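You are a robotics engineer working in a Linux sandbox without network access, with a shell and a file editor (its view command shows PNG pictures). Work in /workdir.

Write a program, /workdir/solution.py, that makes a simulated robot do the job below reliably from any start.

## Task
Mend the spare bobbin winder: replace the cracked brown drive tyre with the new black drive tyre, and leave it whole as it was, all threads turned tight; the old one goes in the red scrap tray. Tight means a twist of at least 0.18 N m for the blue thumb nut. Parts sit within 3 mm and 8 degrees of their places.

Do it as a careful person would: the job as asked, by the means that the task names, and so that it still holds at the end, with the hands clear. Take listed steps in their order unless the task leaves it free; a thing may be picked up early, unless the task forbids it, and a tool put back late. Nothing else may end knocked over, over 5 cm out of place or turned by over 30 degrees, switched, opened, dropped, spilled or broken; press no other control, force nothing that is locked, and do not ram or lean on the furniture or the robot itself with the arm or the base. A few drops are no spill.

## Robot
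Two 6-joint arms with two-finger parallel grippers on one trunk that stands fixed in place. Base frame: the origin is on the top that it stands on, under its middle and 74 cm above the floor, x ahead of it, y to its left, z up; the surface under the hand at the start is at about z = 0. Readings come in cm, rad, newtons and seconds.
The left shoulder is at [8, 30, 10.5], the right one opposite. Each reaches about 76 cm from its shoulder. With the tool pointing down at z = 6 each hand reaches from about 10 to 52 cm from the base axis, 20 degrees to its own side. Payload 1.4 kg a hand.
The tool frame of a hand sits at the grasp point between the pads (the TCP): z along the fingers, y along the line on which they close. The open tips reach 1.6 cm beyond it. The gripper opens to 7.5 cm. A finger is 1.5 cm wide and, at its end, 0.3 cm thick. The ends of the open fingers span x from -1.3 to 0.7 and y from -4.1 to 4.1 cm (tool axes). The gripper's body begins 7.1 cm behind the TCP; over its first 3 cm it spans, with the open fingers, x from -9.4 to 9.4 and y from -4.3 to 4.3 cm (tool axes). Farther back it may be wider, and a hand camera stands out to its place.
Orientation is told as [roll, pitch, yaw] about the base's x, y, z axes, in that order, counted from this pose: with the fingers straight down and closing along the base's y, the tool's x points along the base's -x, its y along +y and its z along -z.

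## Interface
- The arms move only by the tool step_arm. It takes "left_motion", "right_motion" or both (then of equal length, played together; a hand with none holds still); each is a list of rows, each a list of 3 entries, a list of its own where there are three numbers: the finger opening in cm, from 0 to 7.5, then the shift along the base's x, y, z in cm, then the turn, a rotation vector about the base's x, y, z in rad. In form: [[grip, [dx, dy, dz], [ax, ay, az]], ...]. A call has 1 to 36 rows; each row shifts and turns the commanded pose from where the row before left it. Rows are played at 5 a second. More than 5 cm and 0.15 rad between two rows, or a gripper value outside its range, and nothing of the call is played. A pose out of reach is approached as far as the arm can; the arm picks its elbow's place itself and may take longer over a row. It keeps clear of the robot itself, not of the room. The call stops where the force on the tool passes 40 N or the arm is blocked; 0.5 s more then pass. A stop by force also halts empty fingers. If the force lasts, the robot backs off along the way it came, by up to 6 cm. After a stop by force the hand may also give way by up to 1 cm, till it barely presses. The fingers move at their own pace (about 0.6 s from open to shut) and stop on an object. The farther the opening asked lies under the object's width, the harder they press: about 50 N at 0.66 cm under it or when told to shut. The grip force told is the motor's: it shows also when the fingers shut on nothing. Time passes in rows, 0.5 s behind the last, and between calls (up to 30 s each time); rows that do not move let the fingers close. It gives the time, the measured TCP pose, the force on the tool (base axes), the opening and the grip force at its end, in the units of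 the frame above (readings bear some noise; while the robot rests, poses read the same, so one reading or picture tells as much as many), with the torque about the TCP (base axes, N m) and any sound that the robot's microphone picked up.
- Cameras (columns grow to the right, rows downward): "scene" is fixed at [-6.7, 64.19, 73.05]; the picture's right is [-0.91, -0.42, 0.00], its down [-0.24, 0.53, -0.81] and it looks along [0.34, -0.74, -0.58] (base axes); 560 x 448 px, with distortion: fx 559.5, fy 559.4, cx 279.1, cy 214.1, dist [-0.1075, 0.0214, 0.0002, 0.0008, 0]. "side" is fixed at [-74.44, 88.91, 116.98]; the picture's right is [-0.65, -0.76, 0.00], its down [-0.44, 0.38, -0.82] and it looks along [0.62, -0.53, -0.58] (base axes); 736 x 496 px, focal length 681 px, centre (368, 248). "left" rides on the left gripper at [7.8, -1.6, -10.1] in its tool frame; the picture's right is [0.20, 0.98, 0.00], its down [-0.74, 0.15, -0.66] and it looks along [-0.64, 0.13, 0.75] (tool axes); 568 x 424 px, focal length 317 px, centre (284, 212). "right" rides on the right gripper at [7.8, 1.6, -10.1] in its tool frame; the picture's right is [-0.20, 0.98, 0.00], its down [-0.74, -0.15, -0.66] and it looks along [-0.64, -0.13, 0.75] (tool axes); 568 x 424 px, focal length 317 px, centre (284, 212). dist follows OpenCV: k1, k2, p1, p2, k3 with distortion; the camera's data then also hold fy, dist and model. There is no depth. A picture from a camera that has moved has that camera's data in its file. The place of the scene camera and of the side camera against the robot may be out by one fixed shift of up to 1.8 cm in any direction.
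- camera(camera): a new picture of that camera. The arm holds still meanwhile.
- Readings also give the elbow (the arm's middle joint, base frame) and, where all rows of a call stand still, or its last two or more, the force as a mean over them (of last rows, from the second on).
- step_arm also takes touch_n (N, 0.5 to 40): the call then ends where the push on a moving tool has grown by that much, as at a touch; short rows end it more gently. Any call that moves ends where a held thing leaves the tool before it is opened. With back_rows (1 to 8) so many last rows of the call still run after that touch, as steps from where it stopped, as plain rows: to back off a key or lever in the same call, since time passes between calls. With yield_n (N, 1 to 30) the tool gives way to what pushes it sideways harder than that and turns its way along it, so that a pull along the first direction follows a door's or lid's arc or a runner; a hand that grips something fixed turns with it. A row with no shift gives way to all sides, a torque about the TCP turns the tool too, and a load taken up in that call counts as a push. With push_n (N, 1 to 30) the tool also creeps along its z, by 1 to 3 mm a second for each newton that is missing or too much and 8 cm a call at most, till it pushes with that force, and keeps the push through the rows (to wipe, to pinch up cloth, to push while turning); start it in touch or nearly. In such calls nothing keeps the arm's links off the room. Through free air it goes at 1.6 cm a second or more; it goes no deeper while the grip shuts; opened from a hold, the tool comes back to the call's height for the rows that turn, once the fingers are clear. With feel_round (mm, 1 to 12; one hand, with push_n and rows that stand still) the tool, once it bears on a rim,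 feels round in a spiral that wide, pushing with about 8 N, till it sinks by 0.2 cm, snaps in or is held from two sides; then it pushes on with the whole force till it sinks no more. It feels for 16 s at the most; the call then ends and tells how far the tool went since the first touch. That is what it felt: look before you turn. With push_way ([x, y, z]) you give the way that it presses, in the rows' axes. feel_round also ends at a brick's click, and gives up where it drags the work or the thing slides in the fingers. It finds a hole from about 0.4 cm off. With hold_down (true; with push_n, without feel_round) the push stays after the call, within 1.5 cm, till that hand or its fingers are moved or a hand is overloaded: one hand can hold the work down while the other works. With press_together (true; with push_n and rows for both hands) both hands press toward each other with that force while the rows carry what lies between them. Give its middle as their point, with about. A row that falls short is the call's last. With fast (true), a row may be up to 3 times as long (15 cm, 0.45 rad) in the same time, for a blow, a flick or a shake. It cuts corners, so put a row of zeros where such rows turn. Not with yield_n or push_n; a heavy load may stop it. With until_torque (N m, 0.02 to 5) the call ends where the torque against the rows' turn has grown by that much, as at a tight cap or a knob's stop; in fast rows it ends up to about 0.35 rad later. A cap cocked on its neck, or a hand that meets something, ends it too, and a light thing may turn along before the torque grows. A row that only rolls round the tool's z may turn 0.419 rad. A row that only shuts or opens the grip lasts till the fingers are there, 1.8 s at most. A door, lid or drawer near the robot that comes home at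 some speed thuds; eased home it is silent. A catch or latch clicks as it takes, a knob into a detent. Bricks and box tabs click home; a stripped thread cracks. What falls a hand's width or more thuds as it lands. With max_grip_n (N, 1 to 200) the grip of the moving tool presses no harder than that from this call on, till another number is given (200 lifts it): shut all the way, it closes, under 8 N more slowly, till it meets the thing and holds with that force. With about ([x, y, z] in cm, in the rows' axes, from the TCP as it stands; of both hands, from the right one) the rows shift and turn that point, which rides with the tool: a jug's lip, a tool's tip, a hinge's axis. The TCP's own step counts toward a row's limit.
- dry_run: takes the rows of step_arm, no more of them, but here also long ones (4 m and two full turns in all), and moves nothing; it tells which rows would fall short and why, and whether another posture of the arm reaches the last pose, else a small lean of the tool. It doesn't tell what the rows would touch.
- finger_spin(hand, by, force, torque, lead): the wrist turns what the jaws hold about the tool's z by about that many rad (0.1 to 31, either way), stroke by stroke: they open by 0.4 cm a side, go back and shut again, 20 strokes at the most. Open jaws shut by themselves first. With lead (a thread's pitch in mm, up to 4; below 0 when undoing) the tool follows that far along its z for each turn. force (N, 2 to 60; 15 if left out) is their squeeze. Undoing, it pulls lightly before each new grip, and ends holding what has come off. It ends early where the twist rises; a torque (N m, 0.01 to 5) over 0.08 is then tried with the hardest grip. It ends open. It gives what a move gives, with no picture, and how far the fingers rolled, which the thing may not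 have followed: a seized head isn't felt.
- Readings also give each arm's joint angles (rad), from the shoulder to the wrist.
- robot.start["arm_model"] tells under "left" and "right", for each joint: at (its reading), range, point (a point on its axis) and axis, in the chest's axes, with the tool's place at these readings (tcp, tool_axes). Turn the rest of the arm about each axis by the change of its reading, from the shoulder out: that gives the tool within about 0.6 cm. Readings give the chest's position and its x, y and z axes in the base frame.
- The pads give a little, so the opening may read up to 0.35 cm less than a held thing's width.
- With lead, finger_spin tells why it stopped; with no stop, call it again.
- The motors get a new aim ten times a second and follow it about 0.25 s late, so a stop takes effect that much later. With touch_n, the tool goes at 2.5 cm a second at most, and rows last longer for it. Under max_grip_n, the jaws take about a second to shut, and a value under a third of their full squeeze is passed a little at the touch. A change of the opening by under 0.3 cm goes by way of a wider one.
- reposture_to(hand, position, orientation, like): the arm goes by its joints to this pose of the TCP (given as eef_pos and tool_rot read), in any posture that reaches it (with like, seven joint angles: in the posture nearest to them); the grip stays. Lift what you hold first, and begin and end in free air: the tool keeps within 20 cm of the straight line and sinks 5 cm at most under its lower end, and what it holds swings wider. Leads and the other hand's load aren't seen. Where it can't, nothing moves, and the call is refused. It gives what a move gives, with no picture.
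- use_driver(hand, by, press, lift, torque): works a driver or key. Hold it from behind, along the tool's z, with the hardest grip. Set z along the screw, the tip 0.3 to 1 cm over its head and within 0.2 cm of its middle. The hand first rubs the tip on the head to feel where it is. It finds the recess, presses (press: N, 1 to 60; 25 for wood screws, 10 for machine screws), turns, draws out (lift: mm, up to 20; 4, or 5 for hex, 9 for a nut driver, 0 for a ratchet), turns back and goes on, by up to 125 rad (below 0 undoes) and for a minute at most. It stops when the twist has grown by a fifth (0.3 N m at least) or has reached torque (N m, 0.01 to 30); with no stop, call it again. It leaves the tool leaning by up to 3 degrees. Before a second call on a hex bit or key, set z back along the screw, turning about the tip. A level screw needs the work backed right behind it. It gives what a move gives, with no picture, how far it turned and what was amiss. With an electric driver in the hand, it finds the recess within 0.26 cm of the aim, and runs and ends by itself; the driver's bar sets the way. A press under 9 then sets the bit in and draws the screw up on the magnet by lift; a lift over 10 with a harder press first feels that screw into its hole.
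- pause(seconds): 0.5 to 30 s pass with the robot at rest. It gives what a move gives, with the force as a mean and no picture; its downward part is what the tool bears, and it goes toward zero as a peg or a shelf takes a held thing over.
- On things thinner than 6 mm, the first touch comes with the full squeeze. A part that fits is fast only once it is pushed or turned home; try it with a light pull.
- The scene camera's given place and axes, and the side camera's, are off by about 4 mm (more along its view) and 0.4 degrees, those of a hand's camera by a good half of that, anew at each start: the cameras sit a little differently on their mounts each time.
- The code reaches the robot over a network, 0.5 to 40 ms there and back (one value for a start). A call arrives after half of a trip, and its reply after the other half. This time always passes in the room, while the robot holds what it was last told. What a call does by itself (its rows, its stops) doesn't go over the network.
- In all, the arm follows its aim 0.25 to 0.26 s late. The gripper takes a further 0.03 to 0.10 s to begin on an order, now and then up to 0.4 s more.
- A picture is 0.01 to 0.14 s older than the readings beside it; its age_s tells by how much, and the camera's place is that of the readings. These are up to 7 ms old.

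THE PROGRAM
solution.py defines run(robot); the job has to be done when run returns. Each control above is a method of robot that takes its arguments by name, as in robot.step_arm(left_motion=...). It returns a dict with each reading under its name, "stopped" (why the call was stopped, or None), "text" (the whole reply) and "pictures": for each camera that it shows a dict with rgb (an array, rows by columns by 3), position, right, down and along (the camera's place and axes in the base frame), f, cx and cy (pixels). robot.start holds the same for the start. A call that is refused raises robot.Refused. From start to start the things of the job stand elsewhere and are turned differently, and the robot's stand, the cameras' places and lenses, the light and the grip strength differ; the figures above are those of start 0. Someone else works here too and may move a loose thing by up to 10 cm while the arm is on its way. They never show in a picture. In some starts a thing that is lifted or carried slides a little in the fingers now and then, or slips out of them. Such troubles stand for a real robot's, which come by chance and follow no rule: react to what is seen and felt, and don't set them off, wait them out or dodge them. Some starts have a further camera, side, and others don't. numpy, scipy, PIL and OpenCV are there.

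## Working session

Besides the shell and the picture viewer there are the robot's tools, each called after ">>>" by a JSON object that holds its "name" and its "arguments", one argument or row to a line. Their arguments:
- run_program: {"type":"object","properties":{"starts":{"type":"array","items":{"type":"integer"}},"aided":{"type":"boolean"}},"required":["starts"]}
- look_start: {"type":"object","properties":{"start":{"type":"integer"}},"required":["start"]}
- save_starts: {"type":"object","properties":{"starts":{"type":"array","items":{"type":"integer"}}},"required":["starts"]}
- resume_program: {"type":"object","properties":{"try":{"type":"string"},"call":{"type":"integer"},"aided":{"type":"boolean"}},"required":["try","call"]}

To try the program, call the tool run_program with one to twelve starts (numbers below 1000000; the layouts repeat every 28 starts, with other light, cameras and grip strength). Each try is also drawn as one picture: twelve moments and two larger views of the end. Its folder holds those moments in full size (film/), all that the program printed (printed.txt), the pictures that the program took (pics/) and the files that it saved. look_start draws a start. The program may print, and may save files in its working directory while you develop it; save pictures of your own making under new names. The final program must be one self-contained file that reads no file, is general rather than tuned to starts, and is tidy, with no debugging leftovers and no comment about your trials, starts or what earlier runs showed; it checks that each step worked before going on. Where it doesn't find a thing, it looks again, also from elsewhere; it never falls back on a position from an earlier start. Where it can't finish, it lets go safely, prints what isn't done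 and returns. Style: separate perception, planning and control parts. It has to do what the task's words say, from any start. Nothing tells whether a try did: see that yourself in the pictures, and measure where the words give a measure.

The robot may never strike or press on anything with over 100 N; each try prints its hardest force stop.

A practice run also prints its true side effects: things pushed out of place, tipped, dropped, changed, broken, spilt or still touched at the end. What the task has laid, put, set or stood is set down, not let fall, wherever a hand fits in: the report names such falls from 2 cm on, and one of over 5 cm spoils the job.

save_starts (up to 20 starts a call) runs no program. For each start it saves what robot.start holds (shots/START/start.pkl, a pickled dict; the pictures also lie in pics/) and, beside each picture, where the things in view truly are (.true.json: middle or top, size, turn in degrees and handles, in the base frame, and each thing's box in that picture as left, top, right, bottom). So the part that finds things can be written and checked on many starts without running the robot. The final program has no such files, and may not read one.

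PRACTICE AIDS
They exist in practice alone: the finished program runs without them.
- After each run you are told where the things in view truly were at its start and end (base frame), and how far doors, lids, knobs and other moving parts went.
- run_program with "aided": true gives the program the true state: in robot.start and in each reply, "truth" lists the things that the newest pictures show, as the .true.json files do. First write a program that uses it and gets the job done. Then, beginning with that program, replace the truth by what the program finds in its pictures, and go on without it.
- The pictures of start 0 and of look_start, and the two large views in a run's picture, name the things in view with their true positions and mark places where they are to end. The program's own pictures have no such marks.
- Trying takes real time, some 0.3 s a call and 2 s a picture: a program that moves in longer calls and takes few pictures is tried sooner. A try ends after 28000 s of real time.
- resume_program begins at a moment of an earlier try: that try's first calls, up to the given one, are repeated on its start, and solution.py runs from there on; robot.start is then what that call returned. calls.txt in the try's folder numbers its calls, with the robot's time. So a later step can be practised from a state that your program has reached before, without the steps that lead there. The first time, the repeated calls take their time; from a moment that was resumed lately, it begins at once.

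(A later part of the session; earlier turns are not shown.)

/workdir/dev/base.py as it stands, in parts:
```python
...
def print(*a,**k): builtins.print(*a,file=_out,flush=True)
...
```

```bash
cd /workdir; cat src/c_view.py src/d_find.py
```

```text
# ======================================================================================================
# Perception: pictures and outline fitting
# ======================================================================================================

class View:
    """A picture with its camera; for a hand camera also the tool's pose and the fingers in view."""

    def __init__(self, picture, tool=None, opening=None, mount=None):
        self.rgb = np.asarray(picture["rgb"])
        self.camera = Pose(picture["position"], np.c_[picture["right"], picture["down"], picture["along"]])
        self.tool, self.fingers = tool, None if opening is None else Fingers(opening)
        if mount is not None:
            self.camera = tool @ mount
        self.focal = np.array([picture["f"], picture.get("fy", picture["f"])])
        self.centre = np.array([picture["cx"], picture["cy"]]) - 0.5
        self.radial = np.asarray(picture.get("dist", (0.0, 0.0)), float)[:2]

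    def stretch(self, flat):
        square = np.minimum(np.sum(flat ** 2, -1, keepdims=True), 1.5)
        return 1 + self.radial[0] * square + self.radial[1] * square ** 2

    def project(self, points):
        local = self.camera.local(points)
        flat = local[..., :2] / np.maximum(local[..., 2:], 0.3)
        return flat * self.stretch(flat) * self.focal + self.centre

    def ray(self, pixels):
        flat = seen = (np.asarray(pixels, float) - self.centre) / self.focal
        for _ in range(6):
            flat = seen / self.stretch(flat)
        return unit(np.concatenate([flat, np.ones_like(flat[..., :1])], -1) @ self.camera.R.T)

    def on_level(self, pixels, height):
        """Where the rays through the pixels meet a level plane."""
        ray = self.ray(pixels)
        return self.camera.p + ray * (height - self.camera.p[2]) / np.minimum(ray[..., 2:], -1e-3)

    def scale(self, point):
        """Pixels to a centimetre at a point."""
        return self.focal[0] / max(self.camera.local(point)[2], 1.0)

    @cached_property
    def clear(self):
        """Mask of the pixels that are off the picture's border and not covered by the hand itself."""
        mask = np.zeros(self.rgb.shape[:2], np.uint8)
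        mask[2:-2, 2:-2] = 1
        if self.fingers is not None:
            mask[int(0.8 * len(mask)):] = 0
            for face in self.fingers.faces():
                cv2.fillPoly(mask, [np.round(self.project(self.tool.at(face))).astype(np.int32)], 0)
        return cv2.erode(mask, np.ones((5, 5), np.uint8))

    def sees(self, points):
        return read_pixels(self.clear, self.project(points)) > 0

    @cached_property
    def slopes(self):
        """Change of brightness and of two colour differences, across and down, against the local light."""
        red, green, blue = cv2.split(cv2.GaussianBlur(self.rgb.astype(np.float32), (0, 0), 0.7))
        grey = (red + green + blue) / 3
        planes = cv2.merge([grey, 1.3 * (red - green), 1.1 * (blue - (red + green) / 2)])
        light = cv2.GaussianBlur(grey, (0, 0), 8)[..., None] + 40
        return [cv2.Scharr(planes, cv2.CV_32F, *way) / (32 * light) for way in ((1, 0), (0, 1))]

    @cached_property
    def colours(self):
        """Masks of the colours that matter, with the green mat as the reference for tint and brightness."""
        red, green, blue = cv2.split(np.log(cv2.GaussianBlur(self.rgb.astype(np.float32), (0, 0), 1.0) + 6))
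        warm, cold, bright = red - green, blue - green, (red + green + blue) / 3 - 4.45
        mat = (warm < -0.22) & (cold < -0.05)
        if mat.sum() > 1500:
            warm = warm - np.clip(np.median(warm[mat]) + 0.35, -0.08, 0.08)
            cold = cold - np.clip(np.median(cold[mat]) + 0.18, -0.1, 0.1)
            bright = bright - np.median(bright[mat])
        neutral = (np.abs(warm) < 0.17) & (np.abs(cold) < 0.2)
        return {
            "green": (warm < -0.17) & (cold < 0.0) & (cold > -0.5),
            "blue": (warm < -0.2) & (cold > 0.38),
            "red": (warm > 0.6) & (cold > -0.45),
            "brass": (warm > -0.1) & (warm < 0.6) & (cold < -0.62),
            "brown": (warm > 0.16) & (warm < 0.6) & (cold < -0.25) & (cold > -0.7),
            "black": neutral & (bright < -0.15),
            "steel": neutral & (cold > -0.05),
            "grey": neutral & (bright > -0.2),
        }

    def edge_strength(self, pixels, normals):
        """Sharpness of edges at rows of pixels, each row taken across its own normal."""
        grid = np.ascontiguousarray(pixels, np.float32)
        across, down = (cv2.remap(slope, grid, None, cv2.INTER_CUBIC) for slope in self.slopes)
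        normals = normals.astype(np.float32)
        change = across * normals[:, None, :1] + down * normals[:, None, 1:]
        return np.sqrt(np.einsum("ijk,ijk->ij", change, change))


def read_pixels(image, pixels):
    """Values of a one-channel image at pixels; 0 outside it."""
    column, row = np.round(np.moveaxis(pixels, -1, 0)).astype(int)
    inside = (column >= 0) & (column < image.shape[1]) & (row >= 0) & (row < image.shape[0])
    return np.where(inside, image[row * inside, column * inside], 0)


EDGE_LEVEL = 0.025
MIN_SAMPLES = 20


def edge_vote(strength):
    return strength ** 2 / (strength ** 2 + EDGE_LEVEL ** 2)


class Outline:
    """The edges of a model (pairs of a shape and its pose in the model) that a view can see.

    covers: further pairs of a shape and its pose in the base frame, which may stand in front.
    """

    def __init__(self, view, model, pose, covers=()):
        placed = [(shape, pose @ seat) for shape, seat in model]
        rows = []
        for number, (shape, frame) in enumerate(placed):
            edges = shape.edges(frame.local(view.camera.p))
            rows.append(np.c_[frame.at(edges[:, :3]), edges[:, 3:6] @ frame.R.T, edges[:, 6], np.full(len(edges), number)])
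        rows = np.vstack(rows)
        rows = rows[view.sees(rows[:, :3])]
        for number, (shape, frame) in enumerate(placed + list(covers)):
            margin = np.where(rows[:, 7] == number, -0.01, 0.1)
            rows = rows[~shape.hides(frame.local(rows[:, :3]), frame.local(view.camera.p), margin)]
        self.view, self.points, self.weights = view, rows[:, :3], rows[:, 6]
        self.pixels = view.project(self.points)
        tangents = unit(view.project(self.points + 0.01 * rows[:, 3:6]) - self.pixels)
        self.normals = tangents[:, ::-1] * (1, -1)

    def __len__(self):
        return len(self.points)

    def votes(self, shifts, stride=1):
        """How well the outline lies on edges of the picture after each shift (pixels), from 0 to 1."""
        pixels, normals, weights = self.pixels[::stride, None] + shifts, self.normals[::stride], self.weights[::stride]
        across = self.view.edge_strength(pixels, normals)
        along = self.view.edge_strength(pixels, normals[:, ::-1] * (1, -1))
        return weights @ edge_vote(np.maximum(across - along, 0)) / weights.sum()

    def edges_near(self, reach, count):
        """For each sample the strongest edges within reach along its normal: their offsets and votes."""
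        offsets = np.arange(-reach - 0.5, reach + 0.6, 0.5)
        strength = self.view.edge_strength(self.pixels[:, None] + offsets[:, None] * self.normals[:, None], self.normals)
        before, here, after = strength[:, :-2], strength[:, 1:-1], strength[:, 2:]
        strongest = cv2.dilate(np.ascontiguousarray(here), np.ones((1, 15), np.uint8)) + 1e-6
        votes = edge_vote(here) * np.sqrt(here / strongest) * ((here >= before) & (here > after))
        places = offsets[1:-1] + np.clip(0.25 * (after - before) / np.maximum(2 * here - before - after, 1e-6), -0.5, 0.5)
        best = np.argsort(-votes, axis=1)[:, :count]
        return np.take_along_axis(places, best, 1), np.take_along_axis(votes, best, 1)

    def motion(self, origin):
        """Pixels that each sample moves along its normal for a shift of the model and a turn about origin."""
        shifts = np.stack([np.sum((self.view.project(self.points + step) - self.pixels) * self.normals, 1) / 0.01
                           for step in 0.01 * np.eye(3)], 1)
        return np.c_[shifts, np.cross(self.points - origin, shifts)]


@dataclass
class Fit:
    pose: Pose
    quality: float
    samples: int


def spread_of(level, height, tilt, heading=1e-3):
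    """Standard deviations of a pose: its shift and its turn along the base's axes."""
    return np.array([level, level, height, tilt, tilt, heading])


def slide_outline(view, model, pose, reach, covers=()):
    """The pose, shifted level by up to reach, at which the model lies best on the picture's edges."""
    outline = Outline(view, model, pose, covers)
    if len(outline) < MIN_SAMPLES:
        return pose
    anchor = outline.points.mean(0)
    span = reach * view.scale(anchor)
    steps = 1.5 * np.arange(-int(span / 1.5), int(span / 1.5) + 1)
    shifts = np.stack(np.meshgrid(steps, steps), -1).reshape(-1, 2)
    shifts = shifts[np.linalg.norm(shifts, axis=1) <= span]
    votes = outline.votes(shifts, 1 + len(outline) // 150) * (1 - 0.1 * np.sum(shifts ** 2, 1) / span ** 2)
    return pose.shifted(view.on_level(view.project(anchor) + shifts[np.argmax(votes)], anchor[2]) - anchor)


def fit_round(outlines, pose, expected, spread, reach, tries):
    """One linearised round of fitting, from several trial poses at once; gives the best."""
    motion = np.vstack([outline.motion(pose.p) for outline in outlines])
    weights = np.concatenate([outline.weights for outline in outlines])
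    offsets, votes = map(np.vstack, zip(*(outline.edges_near(3 * reach + 1, 4) for outline in outlines)))
    hold, wanted = np.diag(1 / spread ** 2), pose.step_to(expected)
    scatter = np.linalg.inv(hold + 6 * motion.T @ motion / (len(motion) * (1.3 * reach) ** 2))
    steps = np.random.default_rng(0).standard_normal((tries, 6)) @ np.linalg.cholesky(scatter).T
    steps[0] = 0
    for width in np.geomspace(max(0.7 * reach, 1.0), 0.9, 4 + 2 * int(reach)):
        gaps = offsets - (steps @ motion.T)[..., None]
        shares = votes / (1 + (gaps / (1.5 * width)) ** 2) ** 3
        shares *= weights[:, None] / (shares.sum(2, keepdims=True) + 0.3) / (2 * width)
        matrices = hold + (motion.T * shares.sum(2)[:, None]) @ motion
        steps = np.linalg.solve(matrices, (hold @ wanted + (shares * offsets).sum(2) @ motion)[..., None])[..., 0]
    support = np.max(votes * np.exp(-0.5 * (offsets - (steps @ motion.T)[..., None]) ** 2), 2) @ weights
    best = np.argmax(support - np.sum(((steps - wanted) / spread) ** 2, 1))
    return Fit(pose.moved(steps[best]), support[best] / weights.sum(), len(weights))


def fit_outline(scenes, expected, spread, start=None, reach=3):
    """Fit one pose to scenes of (view, model, covers), held near the expected pose within the spread.

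    reach: by about how many pixels the outline at the start pose may be off.
    """
    fit = Fit(start or expected, 0.0, 0)
    for width, tries in ((reach, 12 * reach), (1, 1), (1, 1)):
        outlines = [Outline(view, model, fit.pose, covers) for view, model, covers in scenes]
        outlines = [outline for outline in outlines if len(outline) >= MIN_SAMPLES]
        if not outlines:
            return Fit(fit.pose, 0.0, 0)
        fit = fit_round(outlines, fit.pose, expected, spread, width, tries)
    return fit


# ======================================================================================================
# Perception: finding things
# ======================================================================================================

CELL = 0.3
CELLS = np.stack(np.meshgrid(np.arange(0, 60, CELL), np.arange(-45, 45, CELL), indexing="ij"), -1)
WINDER_QUALITY, PART_QUALITY = 0.55, 0.45


def from_above(view, colour, height, covers=()):
    """Which cells of the table, taken at a height, the view sees, and which of these have the colour."""
    points = np.dstack([CELLS, np.full(CELLS.shape[:2], height)])
    pixels = view.project(points)
    seen = read_pixels(view.clear, pixels) > 0
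    seen &= np.linalg.norm(CELLS - view.camera.p[:2], axis=2) < 2.5 * (view.camera.p[2] - height)
    for shape, pose in covers:
        seen[seen] = ~shape.hides(pose.local(points[seen]), pose.local(view.camera.p), 0.3)
    return seen, seen & (read_pixels(view.colours[colour], pixels) > 0)


def cell_sums(mask, kernel):
    return cv2.filter2D(mask.astype(np.float32), -1, kernel.astype(np.float32), borderType=cv2.BORDER_CONSTANT)


def kernel_cells(radius):
    steps = CELL * np.arange(-int(radius / CELL) - 1, int(radius / CELL) + 2)
    return np.meshgrid(steps, steps, indexing="ij")


def ring_kernel(inner, outer):
    radius = np.hypot(*kernel_cells(outer))
    ring = (radius >= inner) & (radius <= outer)
    return ring / ring.sum()


def spot_part(view, part, underside):
    """Likely places of a part, as (score, point): patches of its colour and size, the best first."""
    shape = part.shape
    seen, match = from_above(view, part.colour, underside + 0.6 * shape.height)
    face, around = ring_kernel(shape.bore, shape.radius), ring_kernel(shape.radius + 0.7, shape.radius + 1.7)
    score = cell_sums(match, face) / np.maximum(cell_sums(seen, face), 0.75)
    score -= cell_sums(match, around) / np.maximum(cell_sums(seen, around), 0.1)
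    found = []
    while len(found) < 3 and score.max() > 0.4:
        cell = np.unravel_index(np.argmax(score), score.shape)
        found.append((float(score[cell]), np.r_[CELLS[cell], underside]))
        score[np.linalg.norm(CELLS - CELLS[cell], axis=2) < 2 * shape.radius + 1] = 0
    return found


def spot_tray(view, covers=()):
    """The pose of the red tray's foot, and the share of the tray that is in view; None if it isn't seen."""
    seen, red = from_above(view, "red", MAT_TOP + TRAY_HEIGHT - 0.3, covers)
    filled = cv2.morphologyEx(red.astype(np.uint8), cv2.MORPH_CLOSE, np.ones((5, 5), np.uint8)) > 0
    evidence, (x, y), best = 2.0 * filled - 0.7 * (seen & ~filled), kernel_cells(8), None
    for yaw in np.arange(0, np.pi, np.pi / 24):
        along, across = x * np.cos(yaw) + y * np.sin(yaw), y * np.cos(yaw) - x * np.sin(yaw)
        kernel = (np.abs(along) < TRAY_SIZE[0] / 2) & (np.abs(across) < TRAY_SIZE[1] / 2)
        score = cell_sums(evidence, kernel / kernel.sum() / 2)
        cell = np.unravel_index(np.argmax(score), score.shape)
        if best is None or score[cell] > best[0]:
            best = float(score[cell]), upright(np.r_[CELLS[cell], MAT_TOP], yaw)
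    return best if best[0] > 0.25 else None


def colour_share(view, part, pose, covers=()):
    """How much of what can be seen of a part at this pose has the part's colour."""
    angle = np.linspace(0, 2 * np.pi, 40, endpoint=False)
    radius, _, top = max(part.shape.drums)
    points = pose.at(np.c_[0.9 * radius * np.cos(angle), 0.9 * radius * np.sin(angle), np.full(40, top)])
    shown = view.sees(points)
    for shape, frame in covers:
        shown &= ~shape.hides(frame.local(points), frame.local(view.camera.p), 0.02)
    return float(read_pixels(view.colours[part.colour], view.project(points[shown])).mean()) if shown.sum() > 3 else 0.0


def track(view, model, expected, spread, enough, covers=()):
    """Fit a model near its expected pose, and in a wider field if that fit isn't good enough."""
    fit = fit_outline([(view, model, covers)], expected, spread)
    if fit.quality < enough:
        start = slide_outline(view, model, expected, 1.5, covers)
        wider = fit_outline([(view, model, covers)], start, 2 * spread, reach=5)
        fit = wider if wider.quality > fit.quality + 0.02 else fit
    return fit


def acquire_part(view, part, near, within, covers=()):
    """Find a loose part in a close view, however it leans; None if it isn't there."""
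    for _, point in spot_part(view, part, near[2]):
        if level_distance(point, near) > within:
            continue
        model, middle = [(part.shape, Pose())], point + 0.6 * part.shape.height * UP
        axes = [UP] + [unit((0.4 * np.cos(a), 0.4 * np.sin(a), 1)) for a in np.arange(6) * np.pi / 3]
        fits = []
        for axis in axes:
            guess = slide_outline(view, model, upright(middle - 0.6 * part.shape.height * axis, 0, axis), 0.8, covers)
            fits.append(fit_outline([(view, model, covers)], guess, spread_of(1.0, 0.6, 0.05 if axis is UP else 0.2), reach=5))
            if fits[0].quality > 0.7:
                break
        best = max(fits, key=lambda fit: fit.quality + 0.04 * (fit is fits[0]))
        if best.quality > PART_QUALITY and colour_share(view, part, best.pose, covers) > 0.5:
            return best.pose
    return None


def acquire_winder(view, stack, foot):
    """Find the winder, whichever way it is turned, with its spindle standing about at foot."""
    corners = np.array([(x, y, BODY_HEIGHT) for x in np.linspace(-4, 8.4, 12) for y in np.linspace(-3.6, 3.6, 7)])

    def greyness(yaw):
        points = upright(foot, yaw).at(corners)
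        pixels = view.project(points[view.sees(points)])
        return read_pixels(view.colours["grey"], pixels).sum() - 4.0 * read_pixels(view.colours["green"], pixels).sum()

    yaws = np.arange(0, 2 * np.pi, np.pi / 36)
    scores = np.array([greyness(yaw) for yaw in yaws])
    model, fits = winder_model(stack), []
    for _ in range(4):
        yaw = yaws[np.argmax(scores)]
        scores[np.abs(wrap(yaws - yaw)) < 0.5] = -np.inf
        guess = slide_outline(view, model, upright(foot, yaw), 1.5)
        fit = fit_outline([(view, model, ())], guess, spread_of(1.0, 0.6, 0.07, 0.15), reach=8)
        fits.append(fit_outline([(view, model, ())], guess, spread_of(1.0, 0.6, 0.07, 0.15), fit.pose, reach=5))
    best = max(fits, key=lambda fit: fit.quality * fit.samples ** 0.3)
    return best.pose if best.quality > WINDER_QUALITY and best.samples > 150 else None
```

```bash
cd /workdir; cat src/e_plan.py src/f_hand.py
```

```text
# ======================================================================================================
# Planning
# ======================================================================================================

# The grip frame sits between the fingertips, z up along a held part's axis, x away from the camera.
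# The tool leans against it so that the wrist stands over the part, which spares the wrist's range.
GRIP_SLANT = 0.22
GRIP = Pose((-0.04, 0.0, 1.72), turn((0, GRIP_SLANT, 0)) @ TOOL_DOWN)
WIDE_OPEN = 7.5
JOINT_MARGIN = 0.07


class Arm:
    """An arm's kinematics, and what is known of how its true pose departs from the one it reads."""

    MOVING = [0, 1, 3, 4, 5, 6]

    def __init__(self, model, chest):
        self.points = np.array(model["point"])[self.MOVING] + chest
        self.axes = unit(np.array(model["axis"])[self.MOVING])
        self.rest = np.array(model["at"])[self.MOVING]
        self.ranges = np.array(model["range"])[self.MOVING]
        self.rest_tool = Pose(np.add(model["tcp"], chest), np.transpose(model["tool_axes"]))
        self.base = self.points[0]
        wrist = self.points[5] + self.axes[5] * np.dot(self.points[4] - self.points[5], self.axes[5])
        self.wrist = self.rest_tool.local(wrist)
        self.links = np.linalg.norm(np.diff(np.vstack([self.points[1:4], wrist]), axis=0), axis=1)
        self.rest_bends = self.bends(self.rest_tool)
        self.shift, self.lean = np.zeros(3), np.zeros(3)

    def bearing(self, point):
        return float(np.arctan2(point[1] - self.base[1], point[0] - self.base[0]))

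    def lean_at(self, point):
        return turn(turn(self.bearing(point) * UP) @ self.lean)

    def true_tool(self, read):
        return Pose(read.p + self.shift, self.lean_at(read.p) @ read.R)

    def read_tool(self, grip):
        tool = grip @ GRIP.inverse()
        return Pose(tool.p - self.shift, self.lean_at(tool.p - self.shift).T @ tool.R)

    def correct(self, read, truth):
        """Take it from now on that the tool, when it reads as given, is at the true pose."""
        self.shift = truth.p - read.p
        self.lean = turn(-self.bearing(read.p) * UP) @ turn_vector(truth.R @ read.R.T)

    def bends(self, tool):
        """The joints' angles, up to their zeros and senses, that give a tool pose; None if out of reach."""
        upper, fore, neck = self.links
        wrist = tool.at(self.wrist)
        bearing = self.bearing(wrist)
        axes = turn(-bearing * UP) @ tool.R
        dip = np.arctan2(axes[0, 2], axes[2, 2]) % (2 * np.pi)
        out = level_distance(wrist, self.base) - level_distance(self.points[1], self.base) - neck * np.sin(dip)
        up = wrist[2] - self.points[1, 2] - neck * np.cos(dip)
        fold = (out ** 2 + up ** 2 - upper ** 2 - fore ** 2) / (2 * upper * fore)
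        if abs(fold) > 0.97:
            return None
        elbow = np.arccos(fold)
        shoulder = np.arctan2(out, up) - np.arctan2(fore * np.sin(elbow), upper + fore * fold)
        back = np.array([np.cos(dip), 0, -np.sin(dip)])
        roll = np.arctan2(back @ axes[:, 1], back @ axes[:, 0])
        return np.array([bearing * self.axes[0, 2], shoulder, elbow, dip - shoulder - elbow, np.arcsin(axes[1, 2]), roll])

    def margin(self, grip):
        """How far the joints stay from their ends at a pose of the grip; below 0 where it can't be reached."""
        bends = self.bends(self.read_tool(grip))
        if bends is None:
            return -1.0
        joints = self.rest + bends - self.rest_bends
        return float(np.min([joints - self.ranges[:, 0], self.ranges[:, 1] - joints])) - JOINT_MARGIN

    def eased(self, grip, pivot=None):
        """The pose, leaned toward the shoulder about the pivot as far as it takes to reach it."""
        pivot = grip.p if pivot is None else pivot
        sideways = turn(self.bearing(grip.p) * UP)[:, 1]
        for angle in np.arange(0, 0.8, 0.04):
            lean = turn(-angle * sideways)
            leaned = Pose(pivot + lean @ (grip.p - pivot), lean @ grip.R)
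            if self.margin(leaned) > -JOINT_MARGIN / 2:
                return leaned
        return grip

    def jacobian(self, joints):
        """Shift and turn of the tool for a small turn of each joint."""
        frame, points, axes = Pose(), [], []
        for point, axis, angle in zip(self.points, self.axes, joints - self.rest):
            points.append(frame.at(point))
            axes.append(frame.R @ axis)
            frame = frame @ Pose(point, turn(axis * angle)) @ Pose(-point)
        return np.c_[np.cross(axes, frame.at(self.rest_tool.p) - np.array(points)), axes].T


def hand_hull(opening, held=None):
    """Points on the outside of the fingers, the gripper, the camera and a held part, in the grip frame."""
    points = [(x, y, -8.5) for x in (6.3, 9.4) for y in (-3, 0, 3)]
    for z, back, thick in ((1.6, -0.8, 0.3), (0.2, -1.8, 0.5), (-1.2, -3.1, 0.8), (-3.0, -4.7, 1.6), (-5.1, -6.6, 2.5)):
        points += [(x, side * (opening / 2 + y), z) for x in np.linspace(back, 0.6, 4) for y in (0, thick) for side in (-1, 1)]
    points += [(x, y * max(opening / 2 + 2.5, 4.3), -6.6) for x in np.linspace(-9.4, 0.6, 6) for y in np.linspace(-1, 1, 7)]
    points = GRIP.local(points)
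    if held is not None:
        angle = np.arange(12) * np.pi / 6
        rim = held.part.shape.radius * np.c_[np.cos(angle), np.sin(angle), 0 * angle]
        points = np.vstack([points, held.pose.at(rim)])
    return points


@dataclass
class Obstacle:
    """An upright prism over a rectangle that is grown by a radius."""
    pose: Pose
    half: tuple
    radius: float
    top: float

    def distance(self, points):
        local = (points[..., :2] - self.pose.p[:2]) @ self.pose.R[:2, :2]
        return np.linalg.norm(np.maximum(np.abs(local) - self.half, 0), axis=-1) - self.radius


ROBOT_ITSELF = [Obstacle(Pose(), (0, 0), 5.5, 60.0), Obstacle(Pose((6, 30, 0)), (0, 0), 6.5, 18.0),
                Obstacle(Pose((6, -30, 0)), (0, 0), 6.5, 18.0)]


class Bench:
    """Where things were last seen."""

    def __init__(self):
        self.winder = self.tray = None
        self.stack = {part: part.seat for part in (OLD_TYRE, PLATE, COLLAR, NUT)}
        self.loose = {}
        self.bare_mat = np.zeros(CELLS.shape[:2], bool)

    def on_spindle(self, height):
        return self.winder @ raised(height)

    def obstacles(self, but=()):
        found = [Obstacle(Pose(pose.p), (0, 0), part.shape.radius,
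                          pose.p[2] + part.shape.height + part.shape.radius * length(pose.axis[:2]))
                 for part, pose in self.loose.items() if part not in but]
        if self.tray is not None and "tray" not in but:
            found.append(Obstacle(self.tray, np.divide(TRAY_SIZE, 2), 0.0, MAT_TOP + TRAY_HEIGHT))
        if self.winder is not None and "winder" not in but:
            foot = self.winder.p[2]
            found += [Obstacle(self.winder @ Pose(BODY_SHAPE.middle), BODY_SHAPE.half[:2], 0.0, foot + BODY_HEIGHT + 0.5),
                      Obstacle(self.winder @ BOBBIN_PLACE, (0, 0), 1.1, foot + 5.4),
                      Obstacle(self.winder, (0, 0), HUB_SHAPE.radius, foot + HUB_HEIGHT),
                      Obstacle(self.winder, (0, 0), 0.8, foot + SPINDLE_HEIGHT)]
            found += [Obstacle(self.winder, (0, 0), part.shape.radius, foot + height + part.shape.height + 0.15)
                      for part, height in self.stack.items()]
        return found


def room(points, obstacles):
    """The least clearance between points and obstacles."""
    return min(float(np.maximum(thing.distance(points), points[:, 2] - thing.top).min()) for thing in obstacles)


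def lift_needed(points, obstacles, beside=2.2, above=1.2):
    """How far the points must rise to pass over the obstacles."""
    return max([0.0] + [float(np.max((thing.top + above - points[:, 2]) * (thing.distance(points) < beside)))
                        for thing in obstacles])


def plan_route(arm, start, goal, hull, obstacles):
    """Waypoints that rise from the start, pass low over what is in the way, and come down on the goal."""
    twists = [wrap(pose.yaw - arm.bearing(pose.p)) for pose in (start, goal)]
    count = 2 + int(max(level_distance(start.p, goal.p) / 1.5, abs(twists[1] - twists[0]) / 0.12))
    poses = []
    for share in np.linspace(0, 1, count):
        point = start.p + share * (goal.p - start.p)
        yaw = arm.bearing(point) + twists[0] + share * (twists[1] - twists[0])
        poses.append(upright(point, yaw, unit(start.axis + share * (goal.axis - start.axis))))
    heights = np.array([pose.p[2] + lift_needed(pose.at(hull), obstacles) for pose in poses])
    heights = np.minimum(np.maximum.accumulate(heights), np.maximum.accumulate(heights[::-1])[::-1])
    return [arm.eased(Pose(np.r_[pose.p[:2], height], pose.R)) for pose, height in zip(poses, heights)] + [goal]


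def plan_grasp(arm, place, hull, obstacles, yaws=None):
    """The best way to turn the grip at a place, as (score, pose); None if no way is in reach and clear."""
    best, bearing = None, arm.bearing(place.p)
    for yaw in bearing + np.linspace(-1.8, 1.8, 19) if yaws is None else yaws:
        grip = upright(place.p, yaw, place.axis)
        margin = min(arm.margin(grip.shifted(rise * UP + 1.5 * unit(place.p - arm.base))) for rise in (0, 5))
        margin = min(margin, arm.margin(grip))
        if margin < 0:
            continue
        clearance = room(grip.at(hull), obstacles + ROBOT_ITSELF)
        score = min(clearance, 2.5) + 6 * min(margin, 0.2) - 0.3 * abs(wrap(yaw - bearing)) - 8 * abs(grip.R[2, 1])
        if clearance > 0.15 and (best is None or score > best[0]):
            best = score, grip
    return best


def plan_strokes(arm, winder):
    """The widest range of the grip's yaw in which the arm reaches the whole length of the spindle."""
    bearing = arm.bearing(winder.p)
    best, run = (bearing, bearing), []
    for yaw in bearing + np.arange(-1.8, 1.81, 0.1):
        if all(arm.margin(upright(winder.at(height * UP), yaw, winder.axis)) > 0 for height in (4.0, SPINDLE_HEIGHT + 1.2)):
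            run.append(yaw)
            if run[-1] - run[0] > best[1] - best[0]:
                best = run[0], run[-1]
        else:
            run = []
    return best


def plan_parking(bench, arms, part):
    """A bare spot of the mat near the winder at which all the arms can grip the part; None if there is none."""
    obstacles, hull = bench.obstacles(but=(part,)), hand_hull(part.width + 2.2)
    bare = cv2.morphologyEx(bench.bare_mat.astype(np.uint8), cv2.MORPH_CLOSE, np.ones((3, 3), np.uint8))
    free = CELL * cv2.distanceTransform(bare, cv2.DIST_L2, 5)
    for thing in obstacles:
        free = np.minimum(free, thing.distance(CELLS))
    spots, free = CELLS[::4, ::4].reshape(-1, 2), free[::4, ::4].ravel() - part.shape.radius
    merit = np.minimum(free, 3.5) - 0.1 * np.linalg.norm(spots - bench.winder.p[:2], axis=1)
    for arm in arms:
        merit -= 0.25 * np.maximum(np.linalg.norm(spots - arm.base[:2], axis=1) - 40, 0)
    choices = []
    for index in [index for index in np.argsort(-merit) if free[index] > 0.8][:150]:
        grasps = [plan_grasp(arm, Pose(np.r_[spots[index], MAT_TOP + part.tip_height]), hull, obstacles) for arm in arms]
        if all(grasps):
            choices.append((merit[index] + min(grasp[0] for grasp in grasps), index))
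        if len(choices) == 20:
            break
    return np.r_[spots[max(choices)[1]], MAT_TOP] if choices else None


def plan_view(arm, point, height, hull, obstacles):
    """A pose of the grip, about so high over a point, from which the camera sees it clear of the fingers."""
    best, bearing = None, arm.bearing(point)
    for twist in np.linspace(-1.6, 1.6, 9):
        ahead = turn((bearing + twist) * UP)[:, 0]
        grip = arm.eased(upright(point + height * UP - (0.6 * height - 3.8) * ahead, bearing + twist), point)
        grip = grip.shifted(lift_needed(grip.at(hull), obstacles) * UP)
        grip = arm.eased(grip)
        score = (min(room(grip.at(hull), ROBOT_ITSELF), 4.0) - 0.5 * abs(twist) - 4 * angle_between(grip.axis, UP)
                 - 0.3 * abs(grip.p[2] - point[2] - height) - 20 * (arm.margin(grip) < -JOINT_MARGIN / 2))
        if best is None or score > best[0]:
            best = score, grip
    return best[1]


# ======================================================================================================
# Control: one hand
# ======================================================================================================

class Setback(Exception):
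    """A step didn't work and may be tried again."""


@dataclass
class Held:
    part: Part
    pose: Pose  # in the grip frame


class Hand:
    """Moves one grip frame, allowing for the soft joints, and takes that hand's pictures."""

    ROW_SHIFT, ROW_TURN, MOST_ROWS = 2.0, 0.14, 36

    def __init__(self, robot, side):
        self.robot, self.side, self.reply = robot, side, robot.start
        self.arm = Arm(robot.start["arm_model"][side], np.array(robot.start["chest position"]))
        self.opening, self.held = WIDE_OPEN, None
        self.home = self.pose
        camera = self.read_tool.inverse() @ View(robot.start["pictures"][side]).camera
        self.mount = Pose((7.81, np.copysign(1.62, camera.p[1]), -10.03), camera.R)
        self.friction = np.full(6, 0.005)  # how far each joint trails its command
        self.trail = np.zeros(6)           # how far it is reckoned to trail just now
        self.lead = np.zeros(6)            # the step from where the tool reads to where it is told to be

    def reading(self, name):
        return np.array(self.reply[f"{self.side}_{name}"], float)

    @property
    def read_tool(self):
        return Pose(self.reading("eef_pos"), Rotation.from_euler("xyz", self.reading("tool_rot")).as_matrix() @ TOOL_DOWN)

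    @property
    def pose(self):
        return self.arm.true_tool(self.read_tool) @ GRIP

    @property
    def joints(self):
        return self.reading("joint angles")[Arm.MOVING]

    @property
    def width(self):
        return float(self.reading("gripper_width"))

    @property
    def strain(self):
        """The part of the lead that friction doesn't explain: the hand presses that way."""
        return self.lead - self.arm.jacobian(self.joints) @ self.trail

    @property
    def hull(self):
        return hand_hull(self.width, self.held)

    @property
    def covers(self):
        return [(self.held.part.shape, self.pose @ self.held.pose)] if self.held else []

    def picture(self):
        return self.robot.camera(camera=self.side)["pictures"][self.side]

    def look(self):
        return View(self.picture(), self.arm.true_tool(self.read_tool), self.width, self.mount)

    def play(self, steps, **options):
        """Play steps of the tool's command; tells whether they all ran."""
        for first in range(0, len(steps), self.MOST_ROWS):
            batch, before = np.array(steps[first:first + self.MOST_ROWS]), self.read_tool
            rows = [[float(self.opening), step[:3].tolist(), step[3:].tolist()] for step in batch]
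            self.reply = self.robot.step_arm(**{f"{self.side}_motion": rows}, **options)
            for change in batch @ np.linalg.pinv(self.arm.jacobian(self.joints)).T:
                self.trail = np.clip(self.trail + change, -self.friction, self.friction)
            measured = before.step_to(self.read_tool)
            self.lead[:3] += batch[:, :3].sum(0) - measured[:3]
            aim = turn(self.lead[3:]) @ before.R
            for step in batch:
                aim = turn(step[3:]) @ aim
            self.lead[3:] = turn_vector(aim @ self.read_tool.R.T)
            cut_short = self.reply["stopped"] is not None or "out of reach" in self.reply["text"]
            if cut_short:
                self.lead, self.trail = np.zeros(6), np.zeros(6)
            if self.held and self.width < self.held.part.width - 0.7:
                raise Setback(f"the {self.held.part.name} slipped out of the fingers")
            if cut_short:
                return False
        return True

    def split(self, step):
        count = int(max(length(step[:3]) / self.ROW_SHIFT, length(step[3:]) / self.ROW_TURN)) + 1
        return [step / count] * count

    def steps_through(self, poses):
        tools = [self.read_tool] + [self.arm.read_tool(pose) for pose in poses]
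        return [step for a, b in zip(tools, tools[1:]) for step in self.split(a.step_to(b))]

    def unload(self):
        """Note that the hand is in free air, where only friction holds it off its command."""
        self.lead = self.arm.jacobian(self.joints) @ self.trail

    def follow(self, poses):
        """Go through free air by way of the poses."""
        if not self.play(self.split(-self.lead) + self.steps_through(poses) + [np.zeros(6)]):
            if length(self.pose.p - poses[-1].p) > 1.5:
                raise Setback(f"the {self.side} arm stopped on its way ({self.reply['stopped'] or 'out of reach'})")
        self.unload()

    def nudge(self, step):
        """Make a small step of the grip, with the command led ahead by what friction will swallow."""
        jacobian = self.arm.jacobian(self.joints)
        tool_step = self.read_tool.step_to(self.arm.read_tool(self.pose.moved(step)))
        change = np.linalg.pinv(jacobian) @ tool_step
        slack = (np.sign(change) * self.friction - self.trail) * np.minimum(np.abs(change) / 0.002, 1.0)
        self.play(self.split(tool_step + 0.8 * jacobian @ slack))

    def push(self, shift):
        self.play(self.split(np.r_[shift, 0, 0, 0]))

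    def relax(self):
        """Bring the command back to where the hand is, so that it presses on nothing."""
        self.play(self.split(-self.lead))

    def twist(self, angle, centre, axis, pitch=0.0, pace=ROW_TURN, **options):
        """Turn the grip about an axis through a centre, following a right-hand thread of that pitch."""
        start, poses = self.pose, []
        for part in np.linspace(0, angle, int(abs(angle) / (0.97 * pace)) + 2)[1:]:
            spin = turn(axis * part)
            poses.append(Pose(centre + spin @ (start.p - centre) + axis * pitch * part / (2 * np.pi), spin @ start.R))
        return self.play(self.steps_through(poses), **options)

    def set_opening(self, opening, **options):
        self.opening = float(np.clip(opening, 0, WIDE_OPEN))
        self.play([np.zeros(6)], **options)

    def close_on(self, part, pose, squeeze):
        """Shut the fingers on a part that was seen at the pose."""
        self.set_opening(0, max_grip_n=squeeze)
        if not -0.5 < self.width - part.width < 0.25:
            self.set_opening(part.width + 2)
            raise Setback(f"the fingers didn't close on the {part.name}")
        inside = self.pose.inverse() @ pose
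        self.held = Held(part, Pose(inside.p * (1, 0, 1), inside.R))

    def let_go(self, gap=2.0):
        part, self.held = self.held.part, None
        self.set_opening(part.width + gap)

    def calibrate(self):
        """Measure the joints' friction, and how the camera sits against the fingers."""
        change = 0.04 * np.array([1, -1, 1, -0.8, 0.8, 1])
        trails = []
        for sense in (1, -1, 1, -1):
            before = self.joints
            self.play(self.split(self.arm.jacobian(before + sense * change / 2) @ (sense * change / 4)) * 4)
            trails.append((np.abs(change) - np.abs(self.joints - before)) / 2)
        self.friction = np.clip(np.mean(trails[1:], 0), 0.002, 0.02)
        self.trail = -np.sign(change) * self.friction
        self.unload()
        scenes = []
        for opening in (2.0, 4.5, WIDE_OPEN):
            self.set_opening(opening)
            scenes.append((View(self.picture(), Pose(), mount=self.mount), [(Fingers(self.width), Pose())], ()))
        fit = fit_outline(scenes, Pose(), spread_of(0.2, 0.2, 0.003, 0.003), reach=8)
        if fit.quality > 0.5:
            self.mount = fit.pose.inverse() @ self.mount
```

```bash
cd /workdir; cat dev/lib.py dev/mont.py dev/show.py; cat solution.py | head -120
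```

```text
import glob,pickle,sys,json,time
sys.path.insert(0,'/workdir/dev')
from mont import mont
exec(''.join(open(f).read() for f in sorted(glob.glob('/workdir/src/*.py'))))
np.set_printoptions(suppress=True,precision=2,linewidth=200)
def runlog(n): return pickle.load(open(glob.glob(f'/workdir/runs/{n}*')[0]+'/log.pkl','rb'))
def toolpose(s,c): return Pose(s[c+'_eef_pos'],Rotation.from_euler('xyz',s[c+'_tool_rot']).as_matrix()@TOOL_DOWN)
def oldview(e,mount=Pose()):
    tag,c,r=e;s=r['state'];return View(r['pictures'][c],toolpose(s,c),s[c+'_gripper_width'],mount)
def draw(view,items,S=3,crop=None,gamma=0.8):
    im=(255*(view.rgb[:,:,::-1]/255)**gamma).astype(np.uint8)
    im=cv2.resize(im,None,fx=S,fy=S,interpolation=cv2.INTER_CUBIC)
    for k,(model,pose,covers) in enumerate(items):
        o=Outline(view,model,pose,covers)
        for u in o.pixels: cv2.circle(im,tuple(np.round(((u+.5)*S-.5)*16).astype(int).tolist()),12,[(0,0,255),(0,255,255),(255,0,255)][k%3],-1,cv2.LINE_AA,4)
    if crop: x0,y0,x1,y1=crop;im=im[int(y0*S):int(y1*S),int(x0*S):int(x1*S)]
    return im
def shot(s):
    d=pickle.load(open(f'/workdir/shots/{s}/start.pkl','rb'));th={}
    for f in glob.glob(f'/workdir/shots/{s}/pics/*.true.json'):
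        for t in json.load(open(f))['things']: th[t['name']]=t
    return d,th
import sys,cv2,numpy as np
def mont(ims,out,cols=3,scale=1.0,labels=None):
    ims=[cv2.resize(i,None,fx=scale,fy=scale,interpolation=cv2.INTER_CUBIC if scale>1 else cv2.INTER_AREA) for i in ims]
    h=max(i.shape[0] for i in ims);w=max(i.shape[1] for i in ims)
    rows=(len(ims)+cols-1)//cols
    M=np.zeros((rows*h,cols*w,3),np.uint8)
    for k,i in enumerate(ims):
        y,x=(k//cols)*h,(k%cols)*w
        M[y:y+i.shape[0],x:x+i.shape[1]]=i
        if labels: cv2.putText(M,str(labels[k]),(x+4,y+16),0,0.5,(0,255,255),1)
    cv2.imwrite(out,M)
if __name__=='__main__':
    fs=sys.argv[3:]
    mont([cv2.imread(f) for f in fs],'/workdir/pics/m.png',int(sys.argv[1]),float(sys.argv[2]),[f.split('/')[-1] for f in fs])
import pickle,sys,glob,cv2
sys.path.insert(0,'/workdir/dev')
from mont import mont
# show.py run cols scale crop(x0,y0,x1,y1|-) idx...
run=sorted(glob.glob('/workdir/runs/*'))[-1] if sys.argv[1]=='-' else glob.glob(f'/workdir/runs/{sys.argv[1]}*')[0]
L=pickle.load(open(run+'/log.pkl','rb'))
idx=[int(i) for i in sys.argv[5:]] or range(len(L))
ims=[];lab=[]
for i in idx:
    tag,cam,r=L[i];im=r['pictures'][cam]['rgb'][:,:,::-1]
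    if sys.argv[4]!='-':
        x0,y0,x1,y1=map(int,sys.argv[4].split(','));im=im[y0:y1,x0:x1]
    ims.append(im.copy());lab.append(f'{i} {tag}')
mont(ims,'/workdir/pics/m.png',int(sys.argv[2]),float(sys.argv[3]),lab)
import numpy as np, cv2, pickle, time
from scipy.spatial.transform import Rotation as Rot
R0=np.diag([-1.,1.,-1.])
def rot_of(rpy): return Rot.from_euler('xyz',rpy).as_matrix()@R0
def rpy_of(R): return Rot.from_matrix(R@R0.T).as_euler('xyz')
class Arm:
    def __init__(s,robot,name):
        s.r=robot;s.n=name;s.last=robot.start;s.grip=7.5
    @property
    def p(s): return np.array(s.last[s.n+'_eef_pos'])
    @property
    def R(s): return rot_of(s.last[s.n+'_tool_rot'])
    def show(s,tag=''):
        l=s.last;n=s.n
        print(tag,'t',l['clock'],l[n+'_eef_pos'],l[n+'_tool_rot'],'F',l[n+'_contact_force'],'T',l[n+'_wrist_torque'],'w',l[n+'_gripper_width'],l[n+'_grip_force'],'stop',l['stopped'])
    def step(s,rows,**k):
        s.last=s.r.step_arm(**{s.n+'_motion':rows},**k);return s.last
    def rel(s,d,rv=(0,0,0),v=3.0,w=0.14,hold=0,**k):
        d=np.array(d,float);rv=np.array(rv,float)
        n=int(max(1,np.ceil(np.linalg.norm(d)/v),np.ceil(np.linalg.norm(rv)/w)))
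        return s.step([[s.grip,(d/n).tolist(),(rv/n).tolist()]]*n+[[s.grip,[0,0,0],[0,0,0]]]*hold,**k)
    def go(s,p,R,**k):
        return s.rel(np.array(p)-s.p,Rot.from_matrix(R@s.R.T).as_rotvec(),**k)
LOG=[]
def snap(robot,cam,tag=''):
    r=robot.camera(camera=cam);LOG.append((tag,cam,r));pickle.dump(LOG,open('log.pkl','wb'));return r
import sys,builtins
_out=open('out.txt','w')
def print(*a,**k): builtins.print(*a,file=_out,flush=True)
def settle(a,p,R,n=6,tol=0.05,g=0.8,verbose=False):
    a.go(p,R)
    es=[]
    for i in range(n):
        e=np.array(p)-a.p;rv=Rot.from_matrix(R@a.R.T).as_rotvec();es.append((e.round(2).tolist(),round(float(np.degrees(np.linalg.norm(rv))),1)))
        if np.abs(e).max()<tol: break
        a.rel(e*g,rv*g*0.5)
    if verbose: print('settle',es)
def truth(r,names=('winder','tyre','clamp','brass','thumb')):
    return [(t['name'][:9],t['centre'],t['yaw'],t['tilt']) for t in r.get('truth',[]) if any(n in t['name'] for n in names)]
def grip(a,w,**k):
    a.grip=w;return a.rel([0,0,0],**k)
def run(robot):
    D=[]
    for name,sg in (('left',1),('right',-1)):
        a=Arm(robot,name)
        def pic(t): r=snap(robot,name,t);r['state']=a.last
        def mv(tag,d,rv=(0,0,0),**k):
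            a.rel(d,rv,**k);D.append((name,tag,d,rv,a.last))
        D.append((name,'start',(0,0,0),(0,0,0),robot.start))
        mv('z',[0,0,0]);mv('go',[-10,-sg*12,2],[0,0,-sg*0.6])
        for w in (7.5,5,2.5,0,7.5):
            a.grip=w;mv(f'grip{w}',[0,0,0]);pic(f'w{w}')
        for i in range(2): mv('hold',[0,0,0],hold=10)
        if name=='left':
            for ax in range(3):
                for s in [1]*8+[-1]*12+[1]*4:
                    d=[0,0,0];d[ax]=0.1*s;mv('s',d)
        T={t['name']:t for t in robot.start['truth']}
        c=np.array(T['blue thumb nut']['centre'])
        az=np.arctan2(c[1]-sg*30,c[0]-6)
        home=a.p
        for y in (0,-0.8,-1.6,-0.8,0,0.8,1.6,0.8,0):
            settle(a,[c[0],c[1],13.3],rot_of([0,0,az+y]),n=2);pic(f'yaw{y}');a.show(y)
        for d in ([1,0,0],[1,0,0],[-1,0,0],[-1,0,0],[0,1,0],[0,1,0],[0,-1,0],[0,-1,0],[0,0,1],[0,0,-1]):
            a.rel(d);pic(str(d))
        settle(a,home+[0,sg*8,0],rot_of([0,0,-sg*0.3]),n=0)
    for d in D: d[-1].pop('pictures',None)
    pickle.dump(D,open('D.pkl','wb'));pickle.dump(LOG,open('log.pkl','wb'))
```

```bash
cd /workdir; python dev/mont.py 2 1.0 start0/pics/000_scene.png start0/pics/000_left.png start0/pics/000_right.png start0/pics/000_side.png; python - <<'E'
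import json,pickle
t=json.load(open('/workdir/shots/0/pics/000_scene.true.json'))
for x in t['things']: print(x)
d=pickle.load(open('/workdir/shots/0/start.pkl','rb'))
print(d.keys()); print(d['arm_model']['left'])
E
ls runs/005_start0 runs/005_start0/pics | head -80; tail -5 runs/006_start15/calls.txt
```

```text
{'name': 'spare winder body', 'centre': [33.2, -8.2, 5.6], 'size': [13.6, 8.4, 8.7], 'yaw': -98.0, 'tilt': 0, 'foot_top_z': [1.2, 9.9], 'box': [215, 230, 276, 293]}
{'name': 'black drive tyre', 'centre': [17.3, 2.5, 1.6], 'size': [5.6, 5.6, 1.2], 'yaw': 12.0, 'tilt': 23, 'foot_top_z': [-0.2, 3.5], 'box': [278, 313, 310, 344]}
{'name': 'clamp plate', 'centre': [33.5, -6.0, 7.3], 'size': [4.6, 4.6, 1.4], 'yaw': -98.0, 'tilt': 0, 'foot_top_z': [6.6, 8.0], 'box': [220, 244, 245, 260]}
{'name': 'brass collar', 'centre': [33.5, -6.0, 8.5], 'size': [2.0, 2.0, 1.1], 'yaw': -98.0, 'tilt': 0, 'foot_top_z': [8.0, 9.1], 'box': [227, 245, 238, 250]}
{'name': 'blue thumb nut', 'centre': [33.5, -6.0, 9.9], 'size': [3.2, 3.2, 1.6], 'yaw': -98.0, 'tilt': 0, 'foot_top_z': [9.1, 10.7], 'box': [223, 230, 240, 247]}
{'name': 'cracked brown drive tyre', 'centre': [33.5, -6.0, 6.0], 'size': [5.6, 5.6, 1.2], 'yaw': -98.0, 'tilt': 0, 'foot_top_z': [5.4, 6.6], 'box': [218, 247, 248, 266]}
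{'name': 'scrap tray', 'top': [39.7, -27.1, 1.6], 'size': [11.4, 9.4], 'yaw': -91.0}
{'name': 'black release collar', 'centre': [42.2, 26.4, 2.4], 'size': [2.5, 2.5, 0.6], 'yaw': -90.0, 'tilt': 0, 'foot_top_z': [2.1, 2.7], 'box': [80, 371, 98, 385]}
{'name': 'tension disc', 'centre': [42.2, 32.8, 2.3], 'size': [2.9, 2.9, 0.3], 'yaw': -90.0, 'tilt': 0, 'foot_top_z': [2.1, 2.4], 'box': [52, 401, 73, 418]}
{'name': 'black release collar', 'centre': [36.0, 26.4, 2.4], 'size': [2.5, 2.5, 0.6], 'yaw': -90.0, 'tilt': 0, 'foot_top_z': [2.1, 2.7], 'box': [113, 384, 129, 400]}
{'name': 'red scrap tray', 'centre': [39.7, -27.1, 2.3], 'size': [12.0, 10.0, 2.2], 'yaw': -91.0, 'tilt': 0, 'foot_top_z': [1.2, 3.4], 'box': [222, 183, 284, 227]}
{'name': 'tension disc', 'centre': [36.0, 32.8, 2.3], 'size': [2.9, 2.9, 0.3], 'yaw': -90.0, 'tilt': 0, 'foot_top_z': [2.1, 2.4], 'box': [85, 416, 105, 434]}
{'name': 'tension unit kit board', 'centre': [36.0, 29.6, 1.3], 'size': [42.0, 31.6, 2.5], 'yaw': -90.0, 'tilt': 0, 'foot_top_z': [0.0, 2.5], 'box': [-20, 293, 264, 456]}
{'name': 'black release collar', 'centre': [48.4, 26.4, 2.4], 'size': [2.5, 2.5, 0.6], 'yaw': -90.0, 'tilt': 0, 'foot_top_z': [2.1, 2.7], 'box': [52, 357, 68, 371]}
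{'name': 'tension disc', 'centre': [48.4, 32.8, 2.3], 'size': [2.9, 2.9, 0.3], 'yaw': -90.0, 'tilt': 0, 'foot_top_z': [2.1, 2.4], 'box': [22, 386, 42, 402]}
{'name': 'red cone spring', 'centre': [42.2, 20.0, 2.9], 'size': [2.0, 2.0, 1.5], 'yaw': -90.0, 'tilt': 0, 'foot_top_z': [2.1, 3.6], 'box': [109, 342, 120, 355]}
dict_keys(['stopped', 'text', 'clock', 'left_eef_pos', 'left_tool_rot', 'left_contact_force', 'left_wrist_torque', 'left_gripper_width', 'left_grip_force', 'left_joint angles', 'left_elbow', 'right_eef_pos', 'right_tool_rot', 'right_contact_force', 'right_wrist_torque', 'right_gripper_width', 'right_grip_force', 'right_joint angles', 'right_elbow', 'chest position', 'chest axes', 'pictures', 'arm_model'])
{'at': [0.0082, 0.43179, 0.0, 1.31406, 1.4015, 1.56312, 0.01012], 'range': [[-2.58309, 3.01942], [-1.53589, 2.05949], [0.0, 0.0], [0.03491, 3.05433], [-1.53589, 1.53589], [0.03491, 3.10669], [-2.05949, 2.05949]], 'point': [[6.0, 30.0, -4.09], [8.0, 29.98, 0.0], [8.0, 29.98, 0.0], [19.05, 29.89, 23.98], [44.22, 29.69, 25.63], [48.12, 29.66, 18.2], [44.15, 29.66, 14.7]], 'axis': [[0.0, 0.0, -1.0], [0.0081, 1.0, 0.0], [0.0, 0.0, 0.0], [0.0081, 1.0, 0.0], [0.0081, 1.0, 0.0], [1.0, -0.0081, -0.0057], [0.0057, 0.0076, 1.0]], 'slides': [False, False, False, False, False, False, False], 'tcp': [39.68, 29.55, 1.62], 'tool_axes': [[-1.0, -0.0019, 0.0058], [-0.002, 1.0, -0.0076], [-0.0057, -0.0076, -1.0]]}
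runs/005_start0:
calls.txt
film
film.png
log.pkl
out.txt
pics
printed.txt
solution.py

runs/005_start0/pics:
037_scene.json
037_scene.png
048_right.json
048_right.png
050_right.json
050_right.png
053_right.json
053_right.png
056_right.json
056_right.png
059_right.json
059_right.png
063_right.json
063_right.png
071_right.json
071_right.png
073_right.json
073_right.png
077_right.json
077_right.png
090_right.json
090_right.png
092_right.json
092_right.png
095_right.json
095_right.png
098_right.json
098_right.png
101_right.json
101_right.png
104_right.json
104_right.png
113_right.json
113_right.png
115_right.json
115_right.png
123_right.json
123_right.png
131_right.json
131_right.png
144_right.json
144_right.png
146_right.json
146_right.png
149_right.json
149_right.png
152_right.json
152_right.png
155_right.json
155_right.png
158_right.json
158_right.png
161_right.json
161_right.png
165_right.json
165_right.png
169_right.json
169_right.png
176_right.json
176_right.png
179_right.json
179_right.png
198_right.json
198_right.png
200_right.json
200_right.png
209 154.2 s step_arm
210 154.3 s camera
211 155.0 s step_arm
212 155.1 s camera
213 157.4 s step_arm
```

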